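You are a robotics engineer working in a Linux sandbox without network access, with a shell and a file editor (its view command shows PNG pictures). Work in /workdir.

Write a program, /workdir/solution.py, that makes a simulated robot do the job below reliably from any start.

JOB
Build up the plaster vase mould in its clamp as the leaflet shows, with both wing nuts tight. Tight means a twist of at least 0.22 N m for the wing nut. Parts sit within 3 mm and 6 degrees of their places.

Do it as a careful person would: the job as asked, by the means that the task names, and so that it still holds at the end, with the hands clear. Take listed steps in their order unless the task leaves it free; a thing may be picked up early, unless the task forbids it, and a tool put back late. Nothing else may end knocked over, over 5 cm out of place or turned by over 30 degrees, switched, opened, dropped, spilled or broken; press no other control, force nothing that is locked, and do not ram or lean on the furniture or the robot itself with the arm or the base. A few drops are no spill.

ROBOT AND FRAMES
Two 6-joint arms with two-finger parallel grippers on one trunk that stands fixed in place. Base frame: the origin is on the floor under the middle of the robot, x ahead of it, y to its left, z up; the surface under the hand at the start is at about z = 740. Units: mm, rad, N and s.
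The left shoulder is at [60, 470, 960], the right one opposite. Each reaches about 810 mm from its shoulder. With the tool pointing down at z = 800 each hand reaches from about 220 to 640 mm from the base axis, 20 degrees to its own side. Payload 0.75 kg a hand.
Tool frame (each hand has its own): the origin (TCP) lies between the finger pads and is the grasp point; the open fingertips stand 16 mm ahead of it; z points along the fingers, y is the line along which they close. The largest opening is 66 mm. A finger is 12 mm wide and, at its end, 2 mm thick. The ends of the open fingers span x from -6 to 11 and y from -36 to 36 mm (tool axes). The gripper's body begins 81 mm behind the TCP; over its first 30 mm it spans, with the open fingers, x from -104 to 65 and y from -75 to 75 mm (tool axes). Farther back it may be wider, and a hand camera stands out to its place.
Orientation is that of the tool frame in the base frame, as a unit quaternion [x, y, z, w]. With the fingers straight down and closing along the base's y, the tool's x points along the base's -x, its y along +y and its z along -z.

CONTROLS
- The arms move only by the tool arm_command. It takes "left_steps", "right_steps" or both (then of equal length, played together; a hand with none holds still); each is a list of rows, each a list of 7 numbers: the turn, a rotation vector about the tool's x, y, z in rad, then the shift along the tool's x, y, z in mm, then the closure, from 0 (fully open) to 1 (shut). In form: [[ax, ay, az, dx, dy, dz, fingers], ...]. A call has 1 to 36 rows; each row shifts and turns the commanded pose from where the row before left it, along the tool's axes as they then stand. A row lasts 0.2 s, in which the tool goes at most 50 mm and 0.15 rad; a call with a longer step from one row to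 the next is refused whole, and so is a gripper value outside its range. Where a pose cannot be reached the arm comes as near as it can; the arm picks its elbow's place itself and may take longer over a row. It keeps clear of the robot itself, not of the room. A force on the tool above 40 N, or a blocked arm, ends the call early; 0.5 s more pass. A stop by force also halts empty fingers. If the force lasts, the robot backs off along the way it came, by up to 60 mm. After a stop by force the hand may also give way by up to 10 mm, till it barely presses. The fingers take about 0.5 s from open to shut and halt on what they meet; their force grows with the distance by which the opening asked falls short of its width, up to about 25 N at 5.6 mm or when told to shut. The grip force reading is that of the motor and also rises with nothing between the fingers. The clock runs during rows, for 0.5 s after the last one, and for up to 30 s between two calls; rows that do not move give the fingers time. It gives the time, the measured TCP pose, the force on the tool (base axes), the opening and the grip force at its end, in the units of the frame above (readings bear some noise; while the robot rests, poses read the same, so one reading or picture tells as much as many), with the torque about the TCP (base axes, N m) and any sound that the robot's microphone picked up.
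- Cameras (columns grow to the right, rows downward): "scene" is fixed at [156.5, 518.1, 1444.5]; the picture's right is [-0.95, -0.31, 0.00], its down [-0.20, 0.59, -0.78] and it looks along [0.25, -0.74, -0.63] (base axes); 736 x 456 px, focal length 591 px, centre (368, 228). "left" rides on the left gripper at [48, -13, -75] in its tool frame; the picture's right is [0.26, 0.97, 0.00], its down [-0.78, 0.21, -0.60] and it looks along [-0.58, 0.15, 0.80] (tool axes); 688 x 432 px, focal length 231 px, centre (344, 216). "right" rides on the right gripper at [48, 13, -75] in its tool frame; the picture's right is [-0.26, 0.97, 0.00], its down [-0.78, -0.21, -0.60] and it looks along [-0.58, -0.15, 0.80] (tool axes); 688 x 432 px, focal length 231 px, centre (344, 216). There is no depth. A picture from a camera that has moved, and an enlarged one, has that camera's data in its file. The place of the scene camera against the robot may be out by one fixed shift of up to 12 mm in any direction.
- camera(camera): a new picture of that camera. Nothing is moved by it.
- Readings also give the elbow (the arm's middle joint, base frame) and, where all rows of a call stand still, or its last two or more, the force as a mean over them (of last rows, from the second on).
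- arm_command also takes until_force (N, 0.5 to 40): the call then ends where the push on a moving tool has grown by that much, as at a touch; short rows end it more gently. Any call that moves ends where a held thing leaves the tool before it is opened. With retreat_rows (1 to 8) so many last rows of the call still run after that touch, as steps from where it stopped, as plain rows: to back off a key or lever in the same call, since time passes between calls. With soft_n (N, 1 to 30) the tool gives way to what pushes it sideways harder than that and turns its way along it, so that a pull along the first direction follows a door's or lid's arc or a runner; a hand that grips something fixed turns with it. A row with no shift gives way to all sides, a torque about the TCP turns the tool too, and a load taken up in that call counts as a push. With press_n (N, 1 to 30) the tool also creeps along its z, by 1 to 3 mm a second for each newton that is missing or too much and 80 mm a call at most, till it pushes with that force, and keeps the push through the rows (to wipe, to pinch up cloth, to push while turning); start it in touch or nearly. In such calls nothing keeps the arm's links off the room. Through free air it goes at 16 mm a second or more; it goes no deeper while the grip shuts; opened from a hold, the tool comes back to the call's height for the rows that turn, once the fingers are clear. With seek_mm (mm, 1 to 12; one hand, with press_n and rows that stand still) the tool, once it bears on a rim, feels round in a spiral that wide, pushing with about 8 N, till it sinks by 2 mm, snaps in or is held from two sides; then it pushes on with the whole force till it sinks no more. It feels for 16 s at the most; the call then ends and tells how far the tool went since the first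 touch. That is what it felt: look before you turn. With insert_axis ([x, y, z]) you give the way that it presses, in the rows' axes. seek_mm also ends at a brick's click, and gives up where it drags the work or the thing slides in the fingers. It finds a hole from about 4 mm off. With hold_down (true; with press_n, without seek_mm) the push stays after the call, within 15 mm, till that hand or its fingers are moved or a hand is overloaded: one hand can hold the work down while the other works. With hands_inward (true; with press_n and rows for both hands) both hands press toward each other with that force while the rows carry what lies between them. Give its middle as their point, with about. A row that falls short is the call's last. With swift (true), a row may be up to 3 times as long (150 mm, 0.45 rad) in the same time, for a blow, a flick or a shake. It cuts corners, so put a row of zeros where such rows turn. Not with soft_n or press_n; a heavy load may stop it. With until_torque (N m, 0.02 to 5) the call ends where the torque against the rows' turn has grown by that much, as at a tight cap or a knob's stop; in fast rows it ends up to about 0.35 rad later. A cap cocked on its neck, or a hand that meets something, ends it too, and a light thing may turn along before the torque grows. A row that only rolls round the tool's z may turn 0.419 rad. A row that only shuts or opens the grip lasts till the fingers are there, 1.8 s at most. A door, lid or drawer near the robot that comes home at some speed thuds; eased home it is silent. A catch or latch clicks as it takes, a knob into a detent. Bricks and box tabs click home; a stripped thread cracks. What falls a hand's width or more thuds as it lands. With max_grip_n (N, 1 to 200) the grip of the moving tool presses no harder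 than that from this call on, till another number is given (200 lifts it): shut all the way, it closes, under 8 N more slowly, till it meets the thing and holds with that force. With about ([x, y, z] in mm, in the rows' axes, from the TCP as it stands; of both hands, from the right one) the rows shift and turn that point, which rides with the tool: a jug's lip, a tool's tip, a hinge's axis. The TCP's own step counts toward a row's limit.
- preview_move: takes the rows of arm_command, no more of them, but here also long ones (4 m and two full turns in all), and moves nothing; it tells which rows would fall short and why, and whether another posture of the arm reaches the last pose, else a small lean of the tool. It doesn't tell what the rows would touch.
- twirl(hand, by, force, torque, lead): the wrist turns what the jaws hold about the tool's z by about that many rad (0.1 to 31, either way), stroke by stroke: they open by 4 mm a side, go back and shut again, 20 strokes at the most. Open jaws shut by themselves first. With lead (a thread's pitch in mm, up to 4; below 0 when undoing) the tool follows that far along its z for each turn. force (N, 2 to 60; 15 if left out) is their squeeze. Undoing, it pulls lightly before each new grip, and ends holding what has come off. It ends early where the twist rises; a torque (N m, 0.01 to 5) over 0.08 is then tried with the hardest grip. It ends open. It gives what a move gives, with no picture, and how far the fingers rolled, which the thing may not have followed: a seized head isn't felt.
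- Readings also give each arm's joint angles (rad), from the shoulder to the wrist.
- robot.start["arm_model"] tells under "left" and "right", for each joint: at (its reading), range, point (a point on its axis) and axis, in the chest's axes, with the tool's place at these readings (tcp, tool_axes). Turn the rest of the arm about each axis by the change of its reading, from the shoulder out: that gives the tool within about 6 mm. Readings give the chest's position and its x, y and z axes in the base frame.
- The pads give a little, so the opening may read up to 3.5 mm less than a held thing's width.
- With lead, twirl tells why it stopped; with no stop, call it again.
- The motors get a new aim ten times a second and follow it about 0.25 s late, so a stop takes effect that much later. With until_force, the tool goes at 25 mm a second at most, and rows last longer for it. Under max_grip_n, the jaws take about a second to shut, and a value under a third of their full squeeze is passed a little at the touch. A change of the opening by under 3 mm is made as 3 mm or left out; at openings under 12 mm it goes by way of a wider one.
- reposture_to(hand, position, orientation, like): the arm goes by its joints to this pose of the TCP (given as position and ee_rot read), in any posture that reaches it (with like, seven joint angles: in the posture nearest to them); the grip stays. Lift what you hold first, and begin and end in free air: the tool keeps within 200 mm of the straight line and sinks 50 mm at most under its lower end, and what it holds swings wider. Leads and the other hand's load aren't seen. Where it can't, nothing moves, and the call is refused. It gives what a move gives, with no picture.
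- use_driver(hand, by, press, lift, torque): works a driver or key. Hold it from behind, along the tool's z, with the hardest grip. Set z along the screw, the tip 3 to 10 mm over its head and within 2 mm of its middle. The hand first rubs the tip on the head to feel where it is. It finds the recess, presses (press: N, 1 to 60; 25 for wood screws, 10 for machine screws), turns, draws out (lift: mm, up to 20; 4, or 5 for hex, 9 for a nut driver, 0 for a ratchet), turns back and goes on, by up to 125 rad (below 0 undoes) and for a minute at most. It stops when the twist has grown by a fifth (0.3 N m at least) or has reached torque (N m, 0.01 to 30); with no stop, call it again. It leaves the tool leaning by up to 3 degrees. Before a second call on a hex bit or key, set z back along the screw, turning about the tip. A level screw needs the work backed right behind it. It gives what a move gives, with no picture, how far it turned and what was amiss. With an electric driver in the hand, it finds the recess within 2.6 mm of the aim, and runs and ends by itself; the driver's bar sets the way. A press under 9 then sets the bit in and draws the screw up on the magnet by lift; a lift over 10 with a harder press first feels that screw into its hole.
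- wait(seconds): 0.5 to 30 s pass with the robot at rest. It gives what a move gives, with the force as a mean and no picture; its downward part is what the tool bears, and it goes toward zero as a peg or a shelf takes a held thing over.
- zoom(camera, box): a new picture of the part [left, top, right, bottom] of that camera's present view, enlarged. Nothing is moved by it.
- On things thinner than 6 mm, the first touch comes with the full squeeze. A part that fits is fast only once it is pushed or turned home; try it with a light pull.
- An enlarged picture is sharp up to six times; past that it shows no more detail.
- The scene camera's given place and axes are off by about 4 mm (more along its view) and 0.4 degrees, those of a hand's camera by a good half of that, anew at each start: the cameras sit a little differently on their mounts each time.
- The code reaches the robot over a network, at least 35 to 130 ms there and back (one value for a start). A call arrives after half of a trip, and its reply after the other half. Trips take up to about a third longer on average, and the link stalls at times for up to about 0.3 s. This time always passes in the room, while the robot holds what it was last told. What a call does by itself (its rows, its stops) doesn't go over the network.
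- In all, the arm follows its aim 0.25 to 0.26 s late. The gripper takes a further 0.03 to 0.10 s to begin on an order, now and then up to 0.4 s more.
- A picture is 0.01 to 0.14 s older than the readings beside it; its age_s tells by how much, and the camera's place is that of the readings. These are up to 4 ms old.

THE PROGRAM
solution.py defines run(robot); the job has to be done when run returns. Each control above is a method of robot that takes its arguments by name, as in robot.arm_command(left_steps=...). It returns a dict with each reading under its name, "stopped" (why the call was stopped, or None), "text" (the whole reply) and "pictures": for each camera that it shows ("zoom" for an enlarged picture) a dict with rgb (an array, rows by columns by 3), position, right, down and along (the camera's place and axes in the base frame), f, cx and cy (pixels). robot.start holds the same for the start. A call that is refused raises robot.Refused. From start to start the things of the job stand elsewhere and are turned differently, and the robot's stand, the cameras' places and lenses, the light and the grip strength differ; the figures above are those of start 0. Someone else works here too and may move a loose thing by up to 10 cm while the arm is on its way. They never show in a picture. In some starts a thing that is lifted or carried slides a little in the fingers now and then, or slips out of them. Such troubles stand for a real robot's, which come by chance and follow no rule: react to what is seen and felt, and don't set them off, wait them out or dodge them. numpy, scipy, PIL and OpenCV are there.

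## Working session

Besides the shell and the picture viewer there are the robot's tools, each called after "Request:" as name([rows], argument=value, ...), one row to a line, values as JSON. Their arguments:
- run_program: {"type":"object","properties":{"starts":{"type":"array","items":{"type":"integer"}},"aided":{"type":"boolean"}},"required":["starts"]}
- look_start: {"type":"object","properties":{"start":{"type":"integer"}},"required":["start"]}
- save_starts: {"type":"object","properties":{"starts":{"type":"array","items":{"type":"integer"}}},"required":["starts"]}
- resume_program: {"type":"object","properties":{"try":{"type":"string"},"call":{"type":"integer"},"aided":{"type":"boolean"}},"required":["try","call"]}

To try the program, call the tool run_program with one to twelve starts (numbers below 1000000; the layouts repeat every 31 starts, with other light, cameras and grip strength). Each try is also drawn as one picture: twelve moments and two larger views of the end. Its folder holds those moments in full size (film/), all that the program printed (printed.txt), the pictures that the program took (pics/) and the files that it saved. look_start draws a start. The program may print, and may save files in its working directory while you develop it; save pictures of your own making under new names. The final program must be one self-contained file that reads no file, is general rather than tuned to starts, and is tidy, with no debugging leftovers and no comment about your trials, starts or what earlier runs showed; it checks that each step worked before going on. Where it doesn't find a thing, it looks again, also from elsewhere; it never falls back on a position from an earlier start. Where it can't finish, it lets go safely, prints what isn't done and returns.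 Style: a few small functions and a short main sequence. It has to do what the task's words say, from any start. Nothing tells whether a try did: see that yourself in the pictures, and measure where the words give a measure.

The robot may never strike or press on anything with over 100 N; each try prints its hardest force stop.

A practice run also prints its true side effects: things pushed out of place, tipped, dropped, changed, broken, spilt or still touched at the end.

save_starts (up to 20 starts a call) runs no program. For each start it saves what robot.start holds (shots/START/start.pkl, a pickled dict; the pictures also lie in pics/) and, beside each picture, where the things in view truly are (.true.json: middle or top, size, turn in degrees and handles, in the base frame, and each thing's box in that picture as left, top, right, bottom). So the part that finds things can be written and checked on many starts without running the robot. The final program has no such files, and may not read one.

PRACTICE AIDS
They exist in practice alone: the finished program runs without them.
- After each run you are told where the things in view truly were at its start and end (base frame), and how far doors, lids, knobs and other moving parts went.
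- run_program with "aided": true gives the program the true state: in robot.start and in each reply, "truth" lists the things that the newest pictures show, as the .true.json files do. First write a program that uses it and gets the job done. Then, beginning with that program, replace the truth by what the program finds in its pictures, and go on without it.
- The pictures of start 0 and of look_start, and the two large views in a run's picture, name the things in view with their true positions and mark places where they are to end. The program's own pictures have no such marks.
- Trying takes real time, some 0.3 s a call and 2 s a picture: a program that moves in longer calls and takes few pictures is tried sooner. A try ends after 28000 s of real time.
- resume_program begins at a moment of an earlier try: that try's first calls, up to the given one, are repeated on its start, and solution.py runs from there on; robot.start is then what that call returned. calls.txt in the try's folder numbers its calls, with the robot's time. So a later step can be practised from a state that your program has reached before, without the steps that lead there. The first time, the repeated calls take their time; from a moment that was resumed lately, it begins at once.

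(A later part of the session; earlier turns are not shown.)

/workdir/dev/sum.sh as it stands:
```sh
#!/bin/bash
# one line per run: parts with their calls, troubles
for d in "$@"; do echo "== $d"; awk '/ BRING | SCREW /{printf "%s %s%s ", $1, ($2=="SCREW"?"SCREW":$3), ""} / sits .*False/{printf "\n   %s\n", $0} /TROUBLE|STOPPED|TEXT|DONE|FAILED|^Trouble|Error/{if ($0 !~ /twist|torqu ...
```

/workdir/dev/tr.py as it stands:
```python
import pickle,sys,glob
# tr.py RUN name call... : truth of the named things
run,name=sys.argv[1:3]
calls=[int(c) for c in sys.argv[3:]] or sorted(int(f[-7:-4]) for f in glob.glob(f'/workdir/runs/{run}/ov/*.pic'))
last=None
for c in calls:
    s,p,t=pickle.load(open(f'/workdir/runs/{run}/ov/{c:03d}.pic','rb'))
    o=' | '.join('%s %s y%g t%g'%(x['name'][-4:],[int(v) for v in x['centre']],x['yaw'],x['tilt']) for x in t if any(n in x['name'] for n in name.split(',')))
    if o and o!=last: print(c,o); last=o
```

Request:
run_program(starts=[62,64,68,69,70,73,78,81,80,75,76,65], aided=true)

```text
start 62: the program ran to its end; ended at 1742 s after 703 calls; force stops 0; side effects: none; picture: runs/035_start62/film.png
truly, at the start (base frame, mm): plaster foot piece middle [536.0, -338.0, 754.0], turned -92.0 degrees; plaster mould half middle [522.0, 110.0, 780.0], turned -50.0 degrees; plaster mould half middle [486.0, 21.0, 780.0], turned 177.0 degrees; mould band middle [322.0, -350.0, 748.0], turned 98.0 degrees; plaster pouring collar middle [341.0, 78.0, 754.0], turned 76.0 degrees; clamp bar middle [258.0, -137.0, 747.0], turned -95.0 degrees; wing nut middle [332.0, 0.0, 748.0], turned 118.0 degrees; wing nut middle [550.0, -73.0, 748.0], turned -128.0 degrees; firing rod middle [355.0, 211.0, 763.0], turned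 0.0 degrees; drilled post middle [495.0, 250.0, 838.0], turned -90.0 degrees; firing rod middle [355.0, 251.0, 763.0], turned 0.0 degrees; rod rest middle [400.0, 250.0, 753.0], turned -90.0 degrees; firing rod middle [355.0, 291.0, 763.0], turned 0.0 degrees; mould leaflet middle [695.0, -187.0, 873.0], turned -91.0 degrees; square foot middle [420.0, 410.0, 759.0], turned -90.0 degrees
truly, at the end (base frame, mm): plaster foot piece middle [440.0, -129.0, 772.0], turned 90.0 degrees; plaster mould half middle [459.0, -129.0, 816.0], turned -90.0 degrees; plaster mould half middle [422.0, -129.0, 816.0], turned 90.0 degrees; mould band middle [441.0, -129.0, 829.0], turned -90.0 degrees; plaster pouring collar middle [439.0, -128.0, 863.0], turned 95.0 degrees; clamp bar middle [440.0, -130.0, 885.0], turned 90.0 degrees; wing nut middle [440.0, -48.0, 903.0], turned -171.0 degrees; wing nut middle [440.0, -212.0, 903.0], turned 174.0 degrees; firing rod middle [355.0, 291.0, 763.0], turned 0.0 degrees; firing rod middle [355.0, 251.0, 763.0], turned 0.0 degrees; firing rod middle [355.0, 211.0, 763.0], turned 0.0 degrees; drilled post middle [495.0, 250.0, 838.0], turned -90.0 degrees; rod rest middle [400.0, 250.0, 753.0], turned -90.0 degrees; bead board middle [400.0, 580.0, 746.0], turned -90.0 degrees
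The mould is built up in its clamp and both wing nuts are tight.

start 64: the program ran to its end; ended at 867 s after 316 calls; force stops 0; side effects: none; picture: runs/035_start64/film.png
truly, at the start (base frame, mm): plaster foot piece middle [558.0, -213.0, 754.0], turned -85.0 degrees; plaster mould half middle [517.0, 87.0, 780.0], turned -19.0 degrees; plaster mould half middle [408.0, 211.0, 780.0], turned -46.0 degrees; mould band middle [328.0, -201.0, 748.0], turned -118.0 degrees; plaster pouring collar middle [513.0, 216.0, 754.0], turned 38.0 degrees; clamp bar middle [305.0, 9.0, 747.0], turned -116.0 degrees; wing nut middle [553.0, -21.0, 748.0], turned -162.0 degrees; wing nut middle [405.0, 119.0, 748.0], turned 50.0 degrees; firing rod middle [355.0, 310.0, 763.0], turned 0.0 degrees; drilled post middle [495.0, 350.0, 838.0], turned -90.0 degrees; firing rod middle [355.0, 350.0, 763.0], turned 0.0 degrees; rod rest middle [400.0, 350.0, 753.0], turned -90.0 degrees; firing rod middle [355.0, 390.0, 763.0], turned 0.0 degrees
truly, at the end (base frame, mm): plaster foot piece middle [439.0, -29.0, 772.0], turned -90.0 degrees; plaster mould half middle [457.0, -29.0, 816.0], turned -90.0 degrees; plaster mould half middle [420.0, -29.0, 816.0], turned 90.0 degrees; mould band middle [439.0, -30.0, 829.0], turned -90.0 degrees; plaster pouring collar middle [439.0, -29.0, 863.0], turned -49.0 degrees; clamp bar middle [440.0, -30.0, 885.0], turned -90.0 degrees; wing nut middle [567.0, -77.0, 747.0], turned -168.0 degrees; wing nut middle [405.0, 119.0, 748.0], turned 50.0 degrees; firing rod middle [355.0, 390.0, 763.0], turned 0.0 degrees; firing rod middle [355.0, 350.0, 763.0], turned 0.0 degrees; firing rod middle [355.0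, 310.0, 763.0], turned 0.0 degrees; drilled post middle [495.0, 350.0, 838.0], turned -90.0 degrees; rod rest middle [400.0, 350.0, 753.0], turned -90.0 degrees; square foot middle [420.0, 510.0, 759.0], turned -90.0 degrees
truly, parts that move: brown post carton left top flap turns from 90 (shut) to 0 (open) degrees: 0 at the start, 0 to 0 on the way, 0 at the end
Not finished: found no way to move the wing nut. Not in place: wing nut, wing nut. The wing nuts are not both tight.

start 68: the program ran to its end; ended at 1986 s after 803 calls; force stops 0; side effects: none; picture: runs/035_start68/film.png
truly, at the start (base frame, mm): plaster foot piece middle [565.0, -282.0, 754.0], turned -29.0 degrees; plaster mould half middle [385.0, -100.0, 780.0], turned -97.0 degrees; plaster mould half middle [458.0, 117.0, 780.0], turned 118.0 degrees; mould band middle [360.0, -263.0, 748.0], turned -149.0 degrees; plaster pouring collar middle [332.0, 184.0, 754.0], turned -161.0 degrees; clamp bar middle [309.0, -67.0, 747.0], turned -94.0 degrees; wing nut middle [622.0, 86.0, 748.0], turned -74.0 degrees; wing nut middle [573.0, -71.0, 748.0], turned -6.0 degrees; firing rod middle [405.0, 261.0, 763.0], turned 0.0 degrees; drilled post middle [545.0, 300.0, 838.0], turned -90.0 degrees; firing rod middle [405.0, 301.0, 763.0], turned 0.0 degrees; firing rod middle [405.0, 341.0, 763.0], turned 0.0 degrees; rod rest middle [450.0, 300.0, 753.0], turned -90.0 degrees; square foot middle [470.0, 460.0, 759.0], turned -90.0 degrees
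truly, at the end (base frame, mm): plaster foot piece middle [491.0, -79.0, 772.0], turned 90.0 degrees; plaster mould half middle [473.0, -80.0, 816.0], turned 90.0 degrees; plaster mould half middle [510.0, -80.0, 816.0], turned -90.0 degrees; mould band middle [491.0, -80.0, 829.0], turned -90.0 degrees; plaster pouring collar middle [490.0, -79.0, 863.0], turned 60.0 degrees; clamp bar middle [490.0, -79.0, 885.0], turned 90.0 degrees; wing nut middle [490.0, 2.0, 903.0], turned 32.0 degrees; wing nut middle [490.0, -162.0, 903.0], turned 158.0 degrees; rod rest middle [450.0, 300.0, 753.0], turned -90.0 degrees
The mould is built up in its clamp and both wing nuts are tight.

start 69: the program ran to its end; ended at 2049 s after 806 calls; force stops 0; side effects: none; picture: runs/035_start69/film.png
truly, at the start (base frame, mm): plaster foot piece middle [580.0, -95.0, 754.0], turned 96.0 degrees; plaster mould half middle [538.0, 260.0, 780.0], turned 175.0 degrees; plaster mould half middle [341.0, 312.0, 780.0], turned -46.0 degrees; mould band middle [419.0, -123.0, 748.0], turned 99.0 degrees; plaster pouring collar middle [397.0, 55.0, 754.0], turned 67.0 degrees; clamp bar middle [311.0, 100.0, 747.0], turned -91.0 degrees; wing nut middle [429.0, 250.0, 748.0], turned -31.0 degrees; wing nut middle [386.0, 199.0, 748.0], turned -12.0 degrees; drilled post middle [545.0, 450.0, 838.0], turned -90.0 degrees; firing rod middle [405.0, 410.0, 763.0], turned 0.0 degrees; firing rod middle [405.0, 450.0, 763.0], turned 0.0 degrees; firing rod middle [405.0, 490.0, 763.0], turned 0.0 degrees; rod rest middle [450.0, 450.0, 753.0], turned -90.0 degrees; square foot middle [470.0, 610.0, 759.0], turned -90.0 degrees
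truly, at the end (base frame, mm): plaster foot piece middle [490.0, 69.0, 772.0], turned -90.0 degrees; plaster mould half middle [509.0, 69.0, 816.0], turned -90.0 degrees; plaster mould half middle [472.0, 69.0, 816.0], turned 90.0 degrees; mould band middle [490.0, 69.0, 829.0], turned 90.0 degrees; plaster pouring collar middle [489.0, 70.0, 863.0], turned 29.0 degrees; clamp bar middle [490.0, 71.0, 885.0], turned 89.0 degrees; wing nut middle [490.0, 152.0, 903.0], turned -171.0 degrees; wing nut middle [490.0, -12.0, 903.0], turned 141.0 degrees; firing rod middle [405.0, 410.0, 763.0], turned 0.0 degrees; firing rod middle [405.0, 450.0, 763.0], turned 0.0 degrees; firing rod middle [405.0, 490.0, 763.0], turned 0.0 degrees; drilled post middle [545.0, 450.0, 838.0], turned -90.0 degrees; rod rest middle [450.0, 450.0, 753.0], turned -90.0 degrees
The mould is built up in its clamp and both wing nuts are tight.

start 70: the program ran to its end; ended at 613 s after 191 calls; force stops 0; side effects: mould half on the floor; picture: runs/035_start70/film.png
truly, at the start (base frame, mm): plaster foot piece middle [517.0, -268.0, 754.0], turned -8.0 degrees; plaster mould half middle [591.0, 110.0, 780.0], turned 144.0 degrees; plaster mould half middle [383.0, 50.0, 780.0], turned 86.0 degrees; mould band middle [335.0, -303.0, 748.0], turned 89.0 degrees; plaster pouring collar middle [380.0, -126.0, 754.0], turned 122.0 degrees; clamp bar middle [304.0, -109.0, 747.0], turned -90.0 degrees; wing nut middle [594.0, -169.0, 748.0], turned -162.0 degrees; wing nut middle [429.0, -304.0, 748.0], turned -93.0 degrees; firing rod middle [405.0, 260.0, 763.0], turned 0.0 degrees; firing rod middle [405.0, 300.0, 763.0], turned 0.0 degrees; drilled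 post middle [545.0, 300.0, 838.0], turned -90.0 degrees; rod rest middle [450.0, 300.0, 753.0], turned -90.0 degrees; firing rod middle [405.0, 340.0, 763.0], turned 0.0 degrees
truly, at the end (base frame, mm): plaster foot piece middle [491.0, -79.0, 772.0], turned 90.0 degrees; plaster mould half middle [383.0, 50.0, 780.0], turned 86.0 degrees; mould band middle [335.0, -303.0, 748.0], turned 89.0 degrees; plaster pouring collar middle [380.0, -126.0, 754.0], turned 122.0 degrees; clamp bar middle [304.0, -109.0, 747.0], turned -90.0 degrees; wing nut middle [283.0, 27.0, 748.0], turned -83.0 degrees; wing nut middle [429.0, -304.0, 748.0], turned -93.0 degrees; firing rod middle [405.0, 340.0, 763.0], turned 0.0 degrees; firing rod middle [405.0, 300.0, 763.0], turned 0.0 degrees; firing rod middle [405.0, 260.0, 763.0], turned 0.0 degrees; square foot middle [470.0, 460.0, 759.0], turned -90.0 degrees; drilled post middle [545.0, 300.0, 838.0], turned -90.0 degrees; rod rest middle [450.0, 300.0, 753.0], turned -90.0 degrees
truly, parts that move: brown post carton front top flap turns from 90 (shut) to 0 (open) degrees: 0 at the start, 0 to 0 on the way, 0 at the end
Not finished: the mould half was not found. Not in place: bar, band, mould half, mould half, collar, wing nut, wing nut. The wing nuts are not both tight.

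start 73: the program ran to its end; ended at 1735 s after 682 calls; force stops 0; side effects: none; picture: runs/035_start73/film.png
truly, at the start (base frame, mm): plaster foot piece middle [500.0, -226.0, 754.0], turned -127.0 degrees; plaster mould half middle [444.0, 186.0, 780.0], turned -54.0 degrees; plaster mould half middle [535.0, -44.0, 780.0], turned 76.0 degrees; mould band middle [343.0, -219.0, 748.0], turned 94.0 degrees; plaster pouring collar middle [306.0, 157.0, 754.0], turned 11.0 degrees; clamp bar middle [255.0, -26.0, 747.0], turned -84.0 degrees; wing nut middle [302.0, 229.0, 748.0], turned 74.0 degrees; wing nut middle [244.0, -253.0, 748.0], turned -103.0 degrees; firing rod middle [355.0, 311.0, 763.0], turned 0.0 degrees; drilled post middle [495.0, 350.0, 838.0], turned -90.0 degrees; firing rod middle [355.0, 351.0, 763.0], turned 0.0 degrees; mould leaflet middle [689.0, -85.0, 873.0], turned -90.0 degrees; firing rod middle [355.0, 391.0, 763.0], turned 0.0 degrees; rod rest middle [400.0, 350.0, 753.0], turned -90.0 degrees
truly, at the end (base frame, mm): plaster foot piece middle [440.0, -29.0, 772.0], turned 90.0 degrees; plaster mould half middle [422.0, -29.0, 816.0], turned 89.0 degrees; mould band middle [441.0, -30.0, 829.0], turned -90.0 degrees; plaster pouring collar middle [439.0, -30.0, 863.0], turned -77.0 degrees; clamp bar middle [439.0, -29.0, 885.0], turned 90.0 degrees; wing nut middle [440.0, 52.0, 903.0], turned -36.0 degrees; wing nut middle [440.0, -112.0, 903.0], turned 52.0 degrees; firing rod middle [355.0, 391.0, 763.0], turned 0.0 degrees; firing rod middle [355.0, 351.0, 763.0], turned 0.0 degrees; firing rod middle [355.0, 311.0, 763.0], turned 0.0 degrees; drilled post middle [495.0, 350.0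, 838.0], turned -90.0 degrees; rod rest middle [400.0, 350.0, 753.0], turned -90.0 degrees; square foot middle [420.0, 510.0, 759.0], turned -90.0 degrees
The mould is built up in its clamp and both wing nuts are tight.

start 78: the program ran to its end; ended at 1765 s after 727 calls; force stops 0; side effects: none; picture: runs/035_start78/film.png
truly, at the start (base frame, mm): plaster foot piece middle [523.0, -118.0, 754.0], turned 98.0 degrees; plaster mould half middle [470.0, 284.0, 780.0], turned 147.0 degrees; plaster mould half middle [515.0, 196.0, 780.0], turned 176.0 degrees; mould band middle [319.0, -112.0, 748.0], turned 23.0 degrees; plaster pouring collar middle [282.0, 277.0, 754.0], turned 3.0 degrees; clamp bar middle [276.0, 85.0, 747.0], turned -90.0 degrees; wing nut middle [338.0, 45.0, 748.0], turned 168.0 degrees; wing nut middle [564.0, -1.0, 748.0], turned 112.0 degrees; drilled post middle [495.0, 450.0, 838.0], turned -90.0 degrees; firing rod middle [355.0, 410.0, 763.0], turned 0.0 degrees; firing rod middle [355.0, 450.0, 763.0], turned 0.0 degrees; rod rest middle [400.0, 450.0, 753.0], turned -90.0 degrees; firing rod middle [355.0, 490.0, 763.0], turned 0.0 degrees
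truly, at the end (base frame, mm): plaster foot piece middle [439.0, 69.0, 772.0], turned 90.0 degrees; plaster mould half middle [422.0, 70.0, 816.0], turned 90.0 degrees; plaster mould half middle [458.0, 70.0, 816.0], turned -90.0 degrees; mould band middle [439.0, 70.0, 829.0], turned 89.0 degrees; plaster pouring collar middle [440.0, 70.0, 863.0], turned -152.0 degrees; clamp bar middle [440.0, 69.0, 885.0], turned 89.0 degrees; wing nut middle [440.0, 152.0, 903.0], turned 108.0 degrees; wing nut middle [440.0, -12.0, 903.0], turned 143.0 degrees; firing rod middle [355.0, 410.0, 763.0], turned 0.0 degrees; firing rod middle [355.0, 450.0, 763.0], turned 0.0 degrees; firing rod middle [355.0, 490.0, 763.0], turned 0.0 degrees; drilled post middle [495.0, 450.0, 838.0], turned -90.0 degrees; rod rest middle [400.0, 450.0, 753.0], turned -90.0 degrees; square foot middle [420.0, 610.0, 759.0], turned -90.0 degrees
The mould is built up in its clamp and both wing nuts are tight.

start 81: the program ran to its end; ended at 1689 s after 677 calls; force stops 0; side effects: none; picture: runs/035_start81/film.png
truly, at the start (base frame, mm): plaster foot piece middle [547.0, -163.0, 754.0], turned -14.0 degrees; plaster mould half middle [562.0, 140.0, 780.0], turned -27.0 degrees; plaster mould half middle [530.0, 254.0, 780.0], turned -118.0 degrees; mould band middle [330.0, -159.0, 748.0], turned 179.0 degrees; plaster pouring collar middle [334.0, 275.0, 754.0], turned 5.0 degrees; clamp bar middle [356.0, 102.0, 747.0], turned -104.0 degrees; wing nut middle [361.0, -42.0, 748.0], turned 141.0 degrees; wing nut middle [437.0, -204.0, 748.0], turned -126.0 degrees; firing rod middle [405.0, 360.0, 763.0], turned 0.0 degrees; firing rod middle [405.0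, 400.0, 763.0], turned 0.0 degrees; drilled post middle [545.0, 400.0, 838.0], turned -90.0 degrees; mould leaflet middle [735.0, -35.0, 873.0], turned -92.0 degrees
truly, at the end (base frame, mm): plaster foot piece middle [491.0, 19.0, 772.0], turned 90.0 degrees; plaster mould half middle [510.0, 19.0, 816.0], turned -90.0 degrees; plaster mould half middle [473.0, 20.0, 816.0], turned 90.0 degrees; mould band middle [492.0, 19.0, 829.0], turned -90.0 degrees; plaster pouring collar middle [491.0, 20.0, 863.0], turned -107.0 degrees; clamp bar middle [490.0, 21.0, 885.0], turned 89.0 degrees; wing nut middle [490.0, 102.0, 903.0], turned 23.0 degrees; wing nut middle [490.0, -62.0, 903.0], turned 128.0 degrees; drilled post middle [545.0, 400.0, 838.0], turned -90.0 degrees; rod rest middle [450.0, 400.0, 753.0], turned -90.0 degrees; square foot middle [470.0, 560.0, 759.0], turned -90.0 degrees
The mould is built up in its clamp and both wing nuts are tight.

start 80: the program ran to its end; ended at 1676 s after 688 calls; force stops 0; side effects: none; picture: runs/035_start80/film.png
truly, at the start (base frame, mm): plaster foot piece middle [474.0, -347.0, 754.0], turned -180.0 degrees; plaster mould half middle [539.0, 79.0, 780.0], turned 140.0 degrees; plaster mould half middle [398.0, 50.0, 780.0], turned -85.0 degrees; mould band middle [293.0, -297.0, 748.0], turned -83.0 degrees; plaster pouring collar middle [559.0, -119.0, 754.0], turned -9.0 degrees; clamp bar middle [258.0, -58.0, 747.0], turned -97.0 degrees; wing nut middle [308.0, -200.0, 748.0], turned 60.0 degrees; wing nut middle [334.0, 110.0, 748.0], turned -108.0 degrees; firing rod middle [355.0, 211.0, 763.0], turned 0.0 degrees; drilled post middle [495.0, 250.0, 838.0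], turned -90.0 degrees; firing rod middle [355.0, 251.0, 763.0], turned 0.0 degrees; rod rest middle [400.0, 250.0, 753.0], turned -90.0 degrees; firing rod middle [355.0, 291.0, 763.0], turned 0.0 degrees
truly, at the end (base frame, mm): plaster foot piece middle [440.0, -130.0, 772.0], turned -90.0 degrees; plaster mould half middle [458.0, -130.0, 816.0], turned -90.0 degrees; plaster mould half middle [421.0, -131.0, 816.0], turned 90.0 degrees; mould band middle [440.0, -130.0, 829.0], turned 90.0 degrees; plaster pouring collar middle [440.0, -129.0, 863.0], turned -6.0 degrees; clamp bar middle [439.0, -129.0, 885.0], turned 90.0 degrees; wing nut middle [440.0, -212.0, 903.0], turned 49.0 degrees; wing nut middle [440.0, -48.0, 903.0], turned 149.0 degrees; firing rod middle [355.0, 291.0, 763.0], turned 0.0 degrees; firing rod middle [355.0, 251.0, 763.0], turned 0.0 degrees; square foot middle [420.0, 410.0, 759.0], turned -90.0 degrees; firing rod middle [355.0, 211.0, 763.0], turned 0.0 degrees; drilled post middle [495.0, 250.0, 838.0], turned -90.0 degrees; rod rest middle [400.0, 250.0, 753.0], turned -90.0 degrees; bead board middle [400.0, 580.0, 746.0], turned -90.0 degrees
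The mould is built up in its clamp and both wing nuts are tight.

start 75: the program ran to its end; ended at 1848 s after 760 calls; force stops 0; side effects: none; picture: runs/035_start75/film.png
truly, at the start (base frame, mm): plaster foot piece middle [509.0, -224.0, 754.0], turned 72.0 degrees; plaster mould half middle [580.0, 16.0, 780.0], turned -95.0 degrees; plaster mould half middle [414.0, 200.0, 780.0], turned -82.0 degrees; mould band middle [345.0, -202.0, 748.0], turned -97.0 degrees; plaster pouring collar middle [295.0, 161.0, 754.0], turned 57.0 degrees; clamp bar middle [296.0, -16.0, 747.0], turned -104.0 degrees; wing nut middle [587.0, -118.0, 748.0], turned 173.0 degrees; wing nut middle [362.0, -296.0, 748.0], turned 153.0 degrees; firing rod middle [355.0, 311.0, 763.0], turned 0.0 degrees; firing rod middle [355.0, 351.0, 763.0], turned 0.0 degrees; drilled post middle [495.0, 350.0, 838.0], turned -90.0 degrees; firing rod middle [355.0, 391.0, 763.0], turned 0.0 degrees; rod rest middle [400.0, 350.0, 753.0], turned -90.0 degrees
truly, at the end (base frame, mm): plaster foot piece middle [439.0, -31.0, 772.0], turned 90.0 degrees; plaster mould half middle [457.0, -31.0, 816.0], turned -90.0 degrees; plaster mould half middle [420.0, -30.0, 816.0], turned 90.0 degrees; mould band middle [438.0, -30.0, 829.0], turned 90.0 degrees; plaster pouring collar middle [439.0, -29.0, 863.0], turned -10.0 degrees; clamp bar middle [440.0, -29.0, 885.0], turned -90.0 degrees; wing nut middle [440.0, 52.0, 903.0], turned 23.0 degrees; wing nut middle [440.0, -112.0, 903.0], turned -115.0 degrees; firing rod middle [355.0, 391.0, 763.0], turned 0.0 degrees; firing rod middle [355.0, 351.0, 763.0], turned 0.0 degrees; firing rod middle [355.0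, 311.0, 763.0], turned 0.0 degrees; drilled post middle [495.0, 350.0, 838.0], turned -90.0 degrees; rod rest middle [400.0, 350.0, 753.0], turned -90.0 degrees; square foot middle [420.0, 510.0, 759.0], turned -90.0 degrees
The mould is built up in its clamp and both wing nuts are tight.

start 76: the program ran to its end; ended at 2057 s after 772 calls; force stops 1, the hardest at 40 N; side effects: none; picture: runs/035_start76/film.png
truly, at the start (base frame, mm): plaster foot piece middle [477.0, -275.0, 754.0], turned 160.0 degrees; plaster mould half middle [480.0, 195.0, 780.0], turned -179.0 degrees; plaster mould half middle [425.0, 109.0, 780.0], turned 66.0 degrees; mould band middle [280.0, -277.0, 748.0], turned -176.0 degrees; plaster pouring collar middle [326.0, 109.0, 754.0], turned -157.0 degrees; clamp bar middle [306.0, -68.0, 747.0], turned -106.0 degrees; wing nut middle [562.0, -86.0, 748.0], turned 104.0 degrees; wing nut middle [514.0, 82.0, 748.0], turned 143.0 degrees; firing rod middle [355.0, 260.0, 763.0], turned 0.0 degrees; drilled post middle [495.0, 300.0, 838.0], turned -90.0 degrees; firing rod middle [355.0, 300.0, 763.0], turned 0.0 degrees; rod rest middle [400.0, 300.0, 753.0], turned -90.0 degrees; firing rod middle [355.0, 340.0, 763.0], turned 0.0 degrees; square foot middle [420.0, 460.0, 759.0], turned -90.0 degrees
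truly, at the end (base frame, mm): plaster foot piece middle [441.0, -80.0, 772.0], turned -90.0 degrees; plaster mould half middle [459.0, -79.0, 816.0], turned -90.0 degrees; plaster mould half middle [422.0, -79.0, 816.0], turned 89.0 degrees; mould band middle [440.0, -79.0, 829.0], turned -90.0 degrees; plaster pouring collar middle [440.0, -80.0, 863.0], turned 154.0 degrees; clamp bar middle [440.0, -80.0, 885.0], turned -89.0 degrees; wing nut middle [440.0, -162.0, 903.0], turned -178.0 degrees; wing nut middle [440.0, 2.0, 903.0], turned 145.0 degrees; firing rod middle [355.0, 340.0, 763.0], turned 0.0 degrees; firing rod middle [355.0, 300.0, 763.0], turned 0.0 degrees; square foot middle [420.0, 460.0, 759.0], turned -90.0 degrees; drilled post middle [495.0, 300.0, 838.0], turned -90.0 degrees; rod rest middle [400.0, 300.0, 753.0], turned -90.0 degrees; bead board middle [400.0, 630.0, 746.0], turned -90.0 degrees
The mould is built up in its clamp and both wing nuts are tight.

start 65: the program ran to its end; ended at 1822 s after 778 calls; force stops 0; side effects: none; picture: runs/035_start65/film.png
truly, at the start (base frame, mm): plaster foot piece middle [553.0, -277.0, 754.0], turned -102.0 degrees; plaster mould half middle [548.0, 121.0, 780.0], turned -98.0 degrees; plaster mould half middle [465.0, 127.0, 780.0], turned 103.0 degrees; mould band middle [340.0, -315.0, 748.0], turned 19.0 degrees; plaster pouring collar middle [303.0, 187.0, 754.0], turned 4.0 degrees; clamp bar middle [317.0, -76.0, 747.0], turned -87.0 degrees; wing nut middle [311.0, 128.0, 748.0], turned 9.0 degrees; wing nut middle [383.0, 6.0, 748.0], turned 59.0 degrees; firing rod middle [405.0, 261.0, 763.0], turned 0.0 degrees; drilled post middle [545.0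, 300.0, 838.0], turned -90.0 degrees; firing rod middle [405.0, 301.0, 763.0], turned 0.0 degrees; firing rod middle [405.0, 341.0, 763.0], turned 0.0 degrees; rod rest middle [450.0, 300.0, 753.0], turned -90.0 degrees; square foot middle [470.0, 460.0, 759.0], turned -90.0 degrees; mould leaflet middle [722.0, -130.0, 873.0], turned -90.0 degrees
truly, at the end (base frame, mm): plaster foot piece middle [489.0, -81.0, 772.0], turned -90.0 degrees; plaster mould half middle [509.0, -81.0, 816.0], turned -91.0 degrees; plaster mould half middle [471.0, -81.0, 816.0], turned 90.0 degrees; mould band middle [490.0, -81.0, 829.0], turned 89.0 degrees; plaster pouring collar middle [490.0, -80.0, 863.0], turned 134.0 degrees; clamp bar middle [490.0, -79.0, 885.0], turned -90.0 degrees; wing nut middle [490.0, 2.0, 903.0], turned 143.0 degrees; wing nut middle [490.0, -162.0, 903.0], turned 52.0 degrees; firing rod middle [405.0, 341.0, 763.0], turned 0.0 degrees; firing rod middle [405.0, 301.0, 763.0], turned 0.0 degrees; firing rod middle [405.0, 261.0, 763.0], turned 0.0 degrees; square foot middle [470.0, 460.0, 759.0], turned -90.0 degrees; drilled post middle [545.0, 300.0, 838.0], turned -90.0 degrees; rod rest middle [450.0, 300.0, 753.0], turned -90.0 degrees
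The mould is built up in its clamp and both wing nuts are tight.
```

```bash
cd /workdir && dev/sum.sh 035_start{62,64,68,69,70,73,78,81,80,75,76,65} | cut -c1-210
```

```text
== 035_start62
22 wing 44 foot 84 mould 
   120 STOPPED arm_command stopped in row 11 (right hand): the arm was blocked; the commanded pose is now the measured one
162 mould 
   176 TROUBLE the fingers missed the mould half
   187 TROUBLE the fingers missed the mould half
250 mould 252 band 283 collar 318 bar 347 wing 395 SCREW 505 wing 550 SCREW 674 wing 676 SCREW 
   701 DONE

== 035_start64
21 wing 
    25 TROUBLE the wing nut is not where it was
25 foot 63 mould 123 mould 171 mould 186 band 214 collar 245 bar 297 wing 
   297 TROUBLE found no way to move the wing nut
   315 FAILED Traceback (most recent call last):
       _build(w); log('DONE')

== 035_start68
21 wing 42 wing 67 foot 111 mould 172 mould 215 mould 217 band 245 collar 
   291   sits collar False [2.4 0.1 0.1 0. ]
334 bar 387 wing 448 SCREW 569 wing 633 SCREW 
   772 TROUBLE the wing nut is not where it was
787 wing 789 SCREW 
   801 DONE

== 035_start69
41 foot 
    41 TROUBLE found no way to move the foot piece
60 bar 138 mould 199 mould 
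   201 TROUBLE the mould half is not where it was
238 mould 240 band 296 collar 325 bar 416 wing 490 SCREW 
   604 STOPPED arm_command stopped in row 4 (right hand): the held thing left the tool; the commanded pose is now the measured one
607 wing 654 SCREW 785 wing 787 SCREW 
   804 DONE

== 035_start70
22 wing 43 foot 89 mould 
   129 STOPPED arm_command stopped in row 10 (right hand): the held thing left the tool; the commanded pose is now the measured one
   129 TEXT heard: thud
   130 TEXT heard: thud, thud
   131 TROUBLE the right arm was stopped: stopped in row 10 (right hand): the held thing left the tool; the commanded pose is now the
   190 FAILED Traceback (most recent call last):
       _build(w); log('DONE')

== 035_start73
21 foot 63 mould 126 mould 169 mould 171 band 201 collar 249 bar 282 wing 344 SCREW 447 wing 508 SCREW 658 wing 660 SCREW 
   667 TROUBLE the wing nut is not where it was
   680 DONE

== 035_start78
20 wing 47 foot 148 mould 195 mould 230 mould 243 band 278 collar 309 bar 344 wing 402 SCREW 529 wing 582 SCREW 705 wing 707 SCREW 
   725 DONE

== 035_start81
21 foot 85 mould 143 mould 183 mould 185 band 217 collar 251 bar 298 wing 349 SCREW 
   472 STOPPED arm_command stopped in row 3 (right hand): the held thing left the tool; the commanded pose is now the measured one
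475 wing 519 SCREW 
   653 STOPPED arm_command stopped in row 4 (left hand): the held thing left the tool; the commanded pose is now the measured one
656 wing 658 SCREW 
   675 DONE

== 035_start80
22 collar 44 foot 72 mould 150 mould 192 mould 201 band 231 collar 269 bar 307 wing 369 SCREW 481 wing 536 SCREW 672 wing 675 SCREW 
   687 DONE

== 035_start75
21 wing 44 foot 93 mould 
   107 TROUBLE the fingers missed the mould half
201 mould 243 mould 257 band 
   261 TROUBLE the band is not where it was
291 collar 338 bar 382 wing 441 SCREW 554 wing 610 SCREW 738 wing 740 SCREW 
   755 STOPPED arm_command stopped in row 3 (right hand): the held thing left the tool; the commanded pose is now the measured one
   758 DONE

== 035_start76
21 wing 44 wing 66 foot 124 mould 182 mould 
   192 STOPPED arm_command stopped in row 11 (right hand): the force on the tool passed its limit at 40 N (the readings are from afte
243 mould 245 band 
   258 TROUBLE the band has slid in the fingers
280 collar 313 bar 
   323 STOPPED arm_command stopped in row 5 (right hand): the held thing left the tool; the commanded pose is now the measured one
   325 TROUBLE the right arm was stopped: stopped in row 5 (right hand): the held thing left the tool; the commanded pose is now the 
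384 wing 
   392 TEXT left hand out of reach, approached as far as the arm can: row 1 (row 1: the arm would meet the robot's body; short by 3.0
   394 STOPPED arm_command stopped in row 7 (left hand): the held thing left the tool; the commanded pose is now the measured one
   396 TROUBLE the left arm was stopped: stopped in row 7 (left hand): the held thing left the tool; the commanded pose is now the me
453 SCREW 568 wing 626 SCREW 754 wing 758 SCREW 
   770 DONE

== 035_start65
21 foot 67 mould 131 mould 209 mould 211 band 240 collar 
   288   sits collar False [2.8 0.1 0.1 0. ]
331 bar 
   335 TROUBLE the bar is not where it was
370 wing 431 SCREW 542 wing 598 SCREW 
   759 STOPPED arm_command stopped in row 4 (right hand): the held thing left the tool; the commanded pose is now the measured one
762 wing 764 SCREW 
   773 STOPPED arm_command stopped in row 3 (right hand): the held thing left the tool; the commanded pose is now the measured one
   776 DONE
```

```bash
cd /workdir && export OMP_NUM_THREADS=1 OPENBLAS_NUM_THREADS=1 && awk '$1>=20 && $1<=27' runs/035_start64/log.txt | cut -c1-200; echo; awk '$1>=296 && $1<=316' runs/035_start64/log.txt | grep -v "travel\|look" | cut -c1-160; python3 dev/tr.py 035_start64 nut | head -8; echo; awk '$1>=89 && $1<=133' runs/035_start70/log.txt | cut -c1-180;  python3 dev/tr.py 035_start70 half
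```

```text
 20   travel [ 0.  -0.  -0.9 -0.  -0.2 -0.1]
 21 look l cl95 dtool [-1.   0.8 -1.5 -0.4 -0.2 -0.1] 
 21   search bar 0.83 
 21   locate bar True [ 39.3 135.5   0.    0.    0.  -26.2]
 21   search band 0.62 
 21   locate band True [-171.   111.8    0.     0.     0.   -28.2]
 21   search foot piece 0.52 
 21   locate foot piece True [-182.8 -118.3    0.     0.     0.     5.4]
 21   search mould half 0.47 
 21   locate mould half True [ 100.3  -71.2   -0.     0.     0.  -107.9]
 21   search mould half 0.46 
 21   locate mould half True [ 228.8   45.4   -0.    -0.     0.  -136.2]
 21   search collar 0.64 
 21   locate collar True [246.3 -73.2  -0.    0.   -0.  136.2]
 21   search wing nut 0.52 
 21   locate wing nut True [155.9  42.5   8.4  85.8 -32.  -32. ]
 21   search wing nut 0.48 
 21   locate wing nut True [  -0.2 -116.6    8.4   61.1   80.8   80.8]
 21   find_leaflet [190. -59.   0.   0.   0.   3.]
 21   plan right table level w32 lean 27 t310
 21 SAVED 21
 21 BRING wing nut t310
 21   plan right table level w32 lean 27 t328
 21 PICK right wing nut w32 lean 28 tw level at [  -0.2 -116.6    8.4   61.1   80.8   80.8] t328
 22   travel [ 2.9 -2.7 -3.3  1.   1.1  0. ]
 24   travel [ 3.4 -3.3 10.7  0.7 -0.7 -0.2]
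 25 look r wi!0 cl97 mo89 dtool [-1.1 -0.4  1.1 -0.   0.1  0.2] 
 25   search wing nut 0.44 
 25   locate wing nut True [ -55.4 -128.1   13.1   84.4  105.6   55.7]
 25 TROUBLE the wing nut is not where it was
 25 SAVED 25
 25 BRING foot piece t424
 25   plan right goal final w36 lean 0 t434
 25 PICK right foot piece w36 lean 0 tw final at [-184.6 -117.3   -0.     0.     0.     5.3] t434
 26   travel [ 3.3 -0.7  7.6  0.4 -0.8 -0.1]
 27 look r fo91 cl87 dtool [ 0.1  0.3  0.9 -0.1 -0.1 -0. ] 

297   inspect bar [  1.1   0.2 138.5  -0.1   0.1  -0.1] [1.2 0.  0.1 0.1] s0.99
297   sits bar True [1.2 0.  0.1 0.1]
297 SAVED 297
297 BRING wing nut t1403
297 TROUBLE found no way to move the wing nut
297 MAKE_ROOM  t1448
297 SURVEY  t1448
315   search wing nut 0.36 
315   search wing nut 0.36 {'fallen': True}
315   locate wing nut True [ -55.  -130.3   13.2   82.1  108.1   57. ]
315   find_leaflet [190. -59.   0.   0.   0.   3.]
315 FAILED Traceback (most recent call last):
316 END t1648
3  nut [553, -21, 748] y-162 t90 |  nut [405, 119, 748] y50 t90
25  nut [567, -77, 747] y-168 t123 |  nut [405, 119, 748] y50 t90

 89 look r fo69 cl91 mo81 mo86 dtool [ 0.3 -0.3 -0.2  0.1 -0.2 -0. ] 
 89   inspect foot piece [   0.6   -0.7   18.2    0.2   -0.1 -179.8] [0.9 0.2 0.2 0.2] s0.69
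 89   sits foot piece True [0.9 0.2 0.2 0.2]
 89   plan left table wide w37 lean 36 t724
 89 SAVED 89
 89 BRING mould half t724
 89   plan left table wide w37 lean 36 t738
 89 PICK left mould half w37 lean 36 tw wide at [ 205.4 -112.4    0.2   -0.4   -0.    53.4] t738
 91   travel [ 3.5  2.  -6.  -1.2  1.7  0.2]
 93   travel [ 1.8  0.7  7.2 -0.2 -0.9 -0. ]
 94 look l mo96 fo94 cl86 dtool [0.5 1.2 0.7 0.1 0.3 0.1] 
 95   move  miss [ 0.3  0.7  3.4 -0.5 -0.2  0.3] F [ 1.9 -1.   2.7]
 96 look l mo82 fo93 cl87 dtool [ 0.   0.1 -0.1 -0.  -0.   0.1] 
 97   move  miss [ 1.9 -0.7  3.7 -0.2 -0.6 -0.3] F [-9.2  7.1  1.7]
 98   trim True [-0.9  0.5  1.  -0.   0.6  0.3]
 99   move  miss [ 1.1 -1.5  2.1 -0.2  0.1 -0.1] F [-9.8  6.7  1.7]
100   grip 0 -> 36.7 25.3N [597.1 104.2 817.1]
101   move  miss [ 4.1 -3.3 14.5 -0.8 -1.3  0.2] F [ 1.3  0.  -6.7]
102 look l mo85 fo100 cl85 dtool [-0.2 -0.6 -0.   0.   0.   0. ] dheld[-1.1 -0.3 -0.4  0.2  0.9 -0.2]
102   check_hold 1.7 [ 207.2 -108.9   15.5    0.6   -0.4   53.9]
102   pick in hand vs plan [-3.   0.5  1.6  0.4  1.  -0.3]
102   plan left table wide w37 lean 35 t794
102 SET_DOWN  t794
102 CARRY  t794
105 look l mo92 cl88 dtool [-0.2  0.4 -0.2  0.1  0.   0.1] dheld[-0.   0.  -0.1  0.   0.1 -0. ]
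105   check_hold 0.2 [220.6 195.4 163.   -0.2   1.9 120.5]
107 look l mo86 mo94 cl66 dtool [ 1.  -0.4  0.5 -0.  -0.  -0.3] dheld[-0.1 -0.2  0.  -0.1  0.1  0.1]
107   check_hold 0.3 [222.6 193.2  32.4   0.1   0.5 120.3]
108   move  miss [-1.1  1.1  0.   0.1  0.1 -0. ] F [ 0.8 -1.5  0.6]
108   trim True [-1.   1.  -0.   0.1  0.1 -0. ]
111   sink 9.0 [225.1 194.1   1.2  -1.   -0.2 119.9] F [-2.   3.4 10.6]
112   grip 48.7 -> 48.8 0.1N [310.9 142.2 812.1]
113   move  miss [ 2.5 -1.5 -0.6 -0.2  0.   0.1] F [ 0.6  1.4 -4.5]
114 look l mo98 mo94 cl96 dtool [-0.   0.3  1.4  0.1  0.2  0. ] 
114   plan right goal wide w37 lean 29 t841
114 PICK right mould half w37 lean 29 tw wide at [224.5 195.1   0.5   0.1  -0.1 120.4] t841
116   travel [ 0.4 -0.5 -3.5  1.6  0.3  0.4]
118   travel [ 2.8  0.6 16.3  1.8  0.6 -0.6]
119 look r mo96 mo90 cl94 dtool [ 0.  -0.5  0.1 -0.1  0.1  0.1] 
120   move  miss [0.9 2.4 4.8 0.6 0.  0.2] F [ 3.1 13.  -1.2]
121 look r mo95 mo92 cl92 dtool [-0.2 -0.2 -0.   0.  -0.  -0. ] 
122   move  miss [-0.2  1.5  3.5  0.4  0.  -0.1] F [ -4.2 -15.1   1.7]
124   trim True [ 0.5  0.6  1.6  0.5 -0.5 -0. ]
125   move  miss [-1.5 -0.1  0.9  0.2  0.1  0.1] F [ -3.7 -15.4   1.5]
126   grip 0 -> 36.7 24.8N [313.  140.  815.6]
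127   move  miss [ 1.7  5.  14.6  1.3 -0.4 -0.1] F [-0.5 -1.2 -7.5]
128 look r mo93 mo92 cl81 dtool [-0.1 -0.   0.2 -0.  -0.   0. ] dheld[-0.   0.3 -0.2 -0.2  0.1 -0.5]
128   check_hold 1.0 [219.5 194.7  15.8   1.2   0.3 119.9]
128   pick in hand vs plan [ 1.3 -0.6  0.8 -0.4  0.2 -0.4]
128   plan right goal wide w37 lean 29 t881
128 INSERT  t881
128 CARRY  t881
129 STOPPED arm_command stopped in row 10 (right hand): the held thing left the tool; the commanded pose is now the measured one
129 TEXT heard: thud
130 TEXT heard: thud, thud
130   grip 66 -> 65.9 0.0N [309.1 130.2 918.1]
131   move  miss [ 3.1 -2.1 -9.  -1.6 -0.5 -0.6] F [ -4.3 -15.8  -4.2]
131 TROUBLE the right arm was stopped: stopped in row 10 (right hand): the held thing left the tool; the commanded pose is now the measured one
131 SURVEY  t896
133   travel [-1.2 -0.7 -6.3 -1.4 -0.4 -0. ]
4 half [591, 110, 780] y144 t0 | half [383, 50, 780] y86 t0
102 half [589, 112, 795] y144 t1 | half [383, 50, 780] y86 t0
105 half [303, 125, 942] y-149 t2 | half [383, 50, 780] y86 t0
107 half [307, 127, 812] y-150 t0 | half [383, 50, 780] y86 t0
114 half [306, 129, 780] y-150 t0 | half [383, 50, 780] y86 t0
128 half [305, 125, 796] y-150 t1 | half [383, 50, 780] y86 t0
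134 half [-135, 659, 22] y71 t90 | half [383, 50, 780] y86 t0
```

```bash
cd /workdir && ls runs/035_start70/film; sed -n 126,134p runs/035_start70/calls.txt | cut -c1-250
```

```text
00_0s.png
01_24s.png
02_49s.png
03_111s.png
04_144s.png
05_183s.png
06_220s.png
07_270s.png
08_331s.png
09_440s.png
10_528s.png
11_613s.png
126 340.3 s arm_command
127 342.5 s arm_command
128 342.5 s camera
129 348.3 s arm_command
130 349.9 s arm_command
131 353.0 s arm_command
132 360.9 s arm_command
133 362.4 s arm_command
134 362.5 s camera
```

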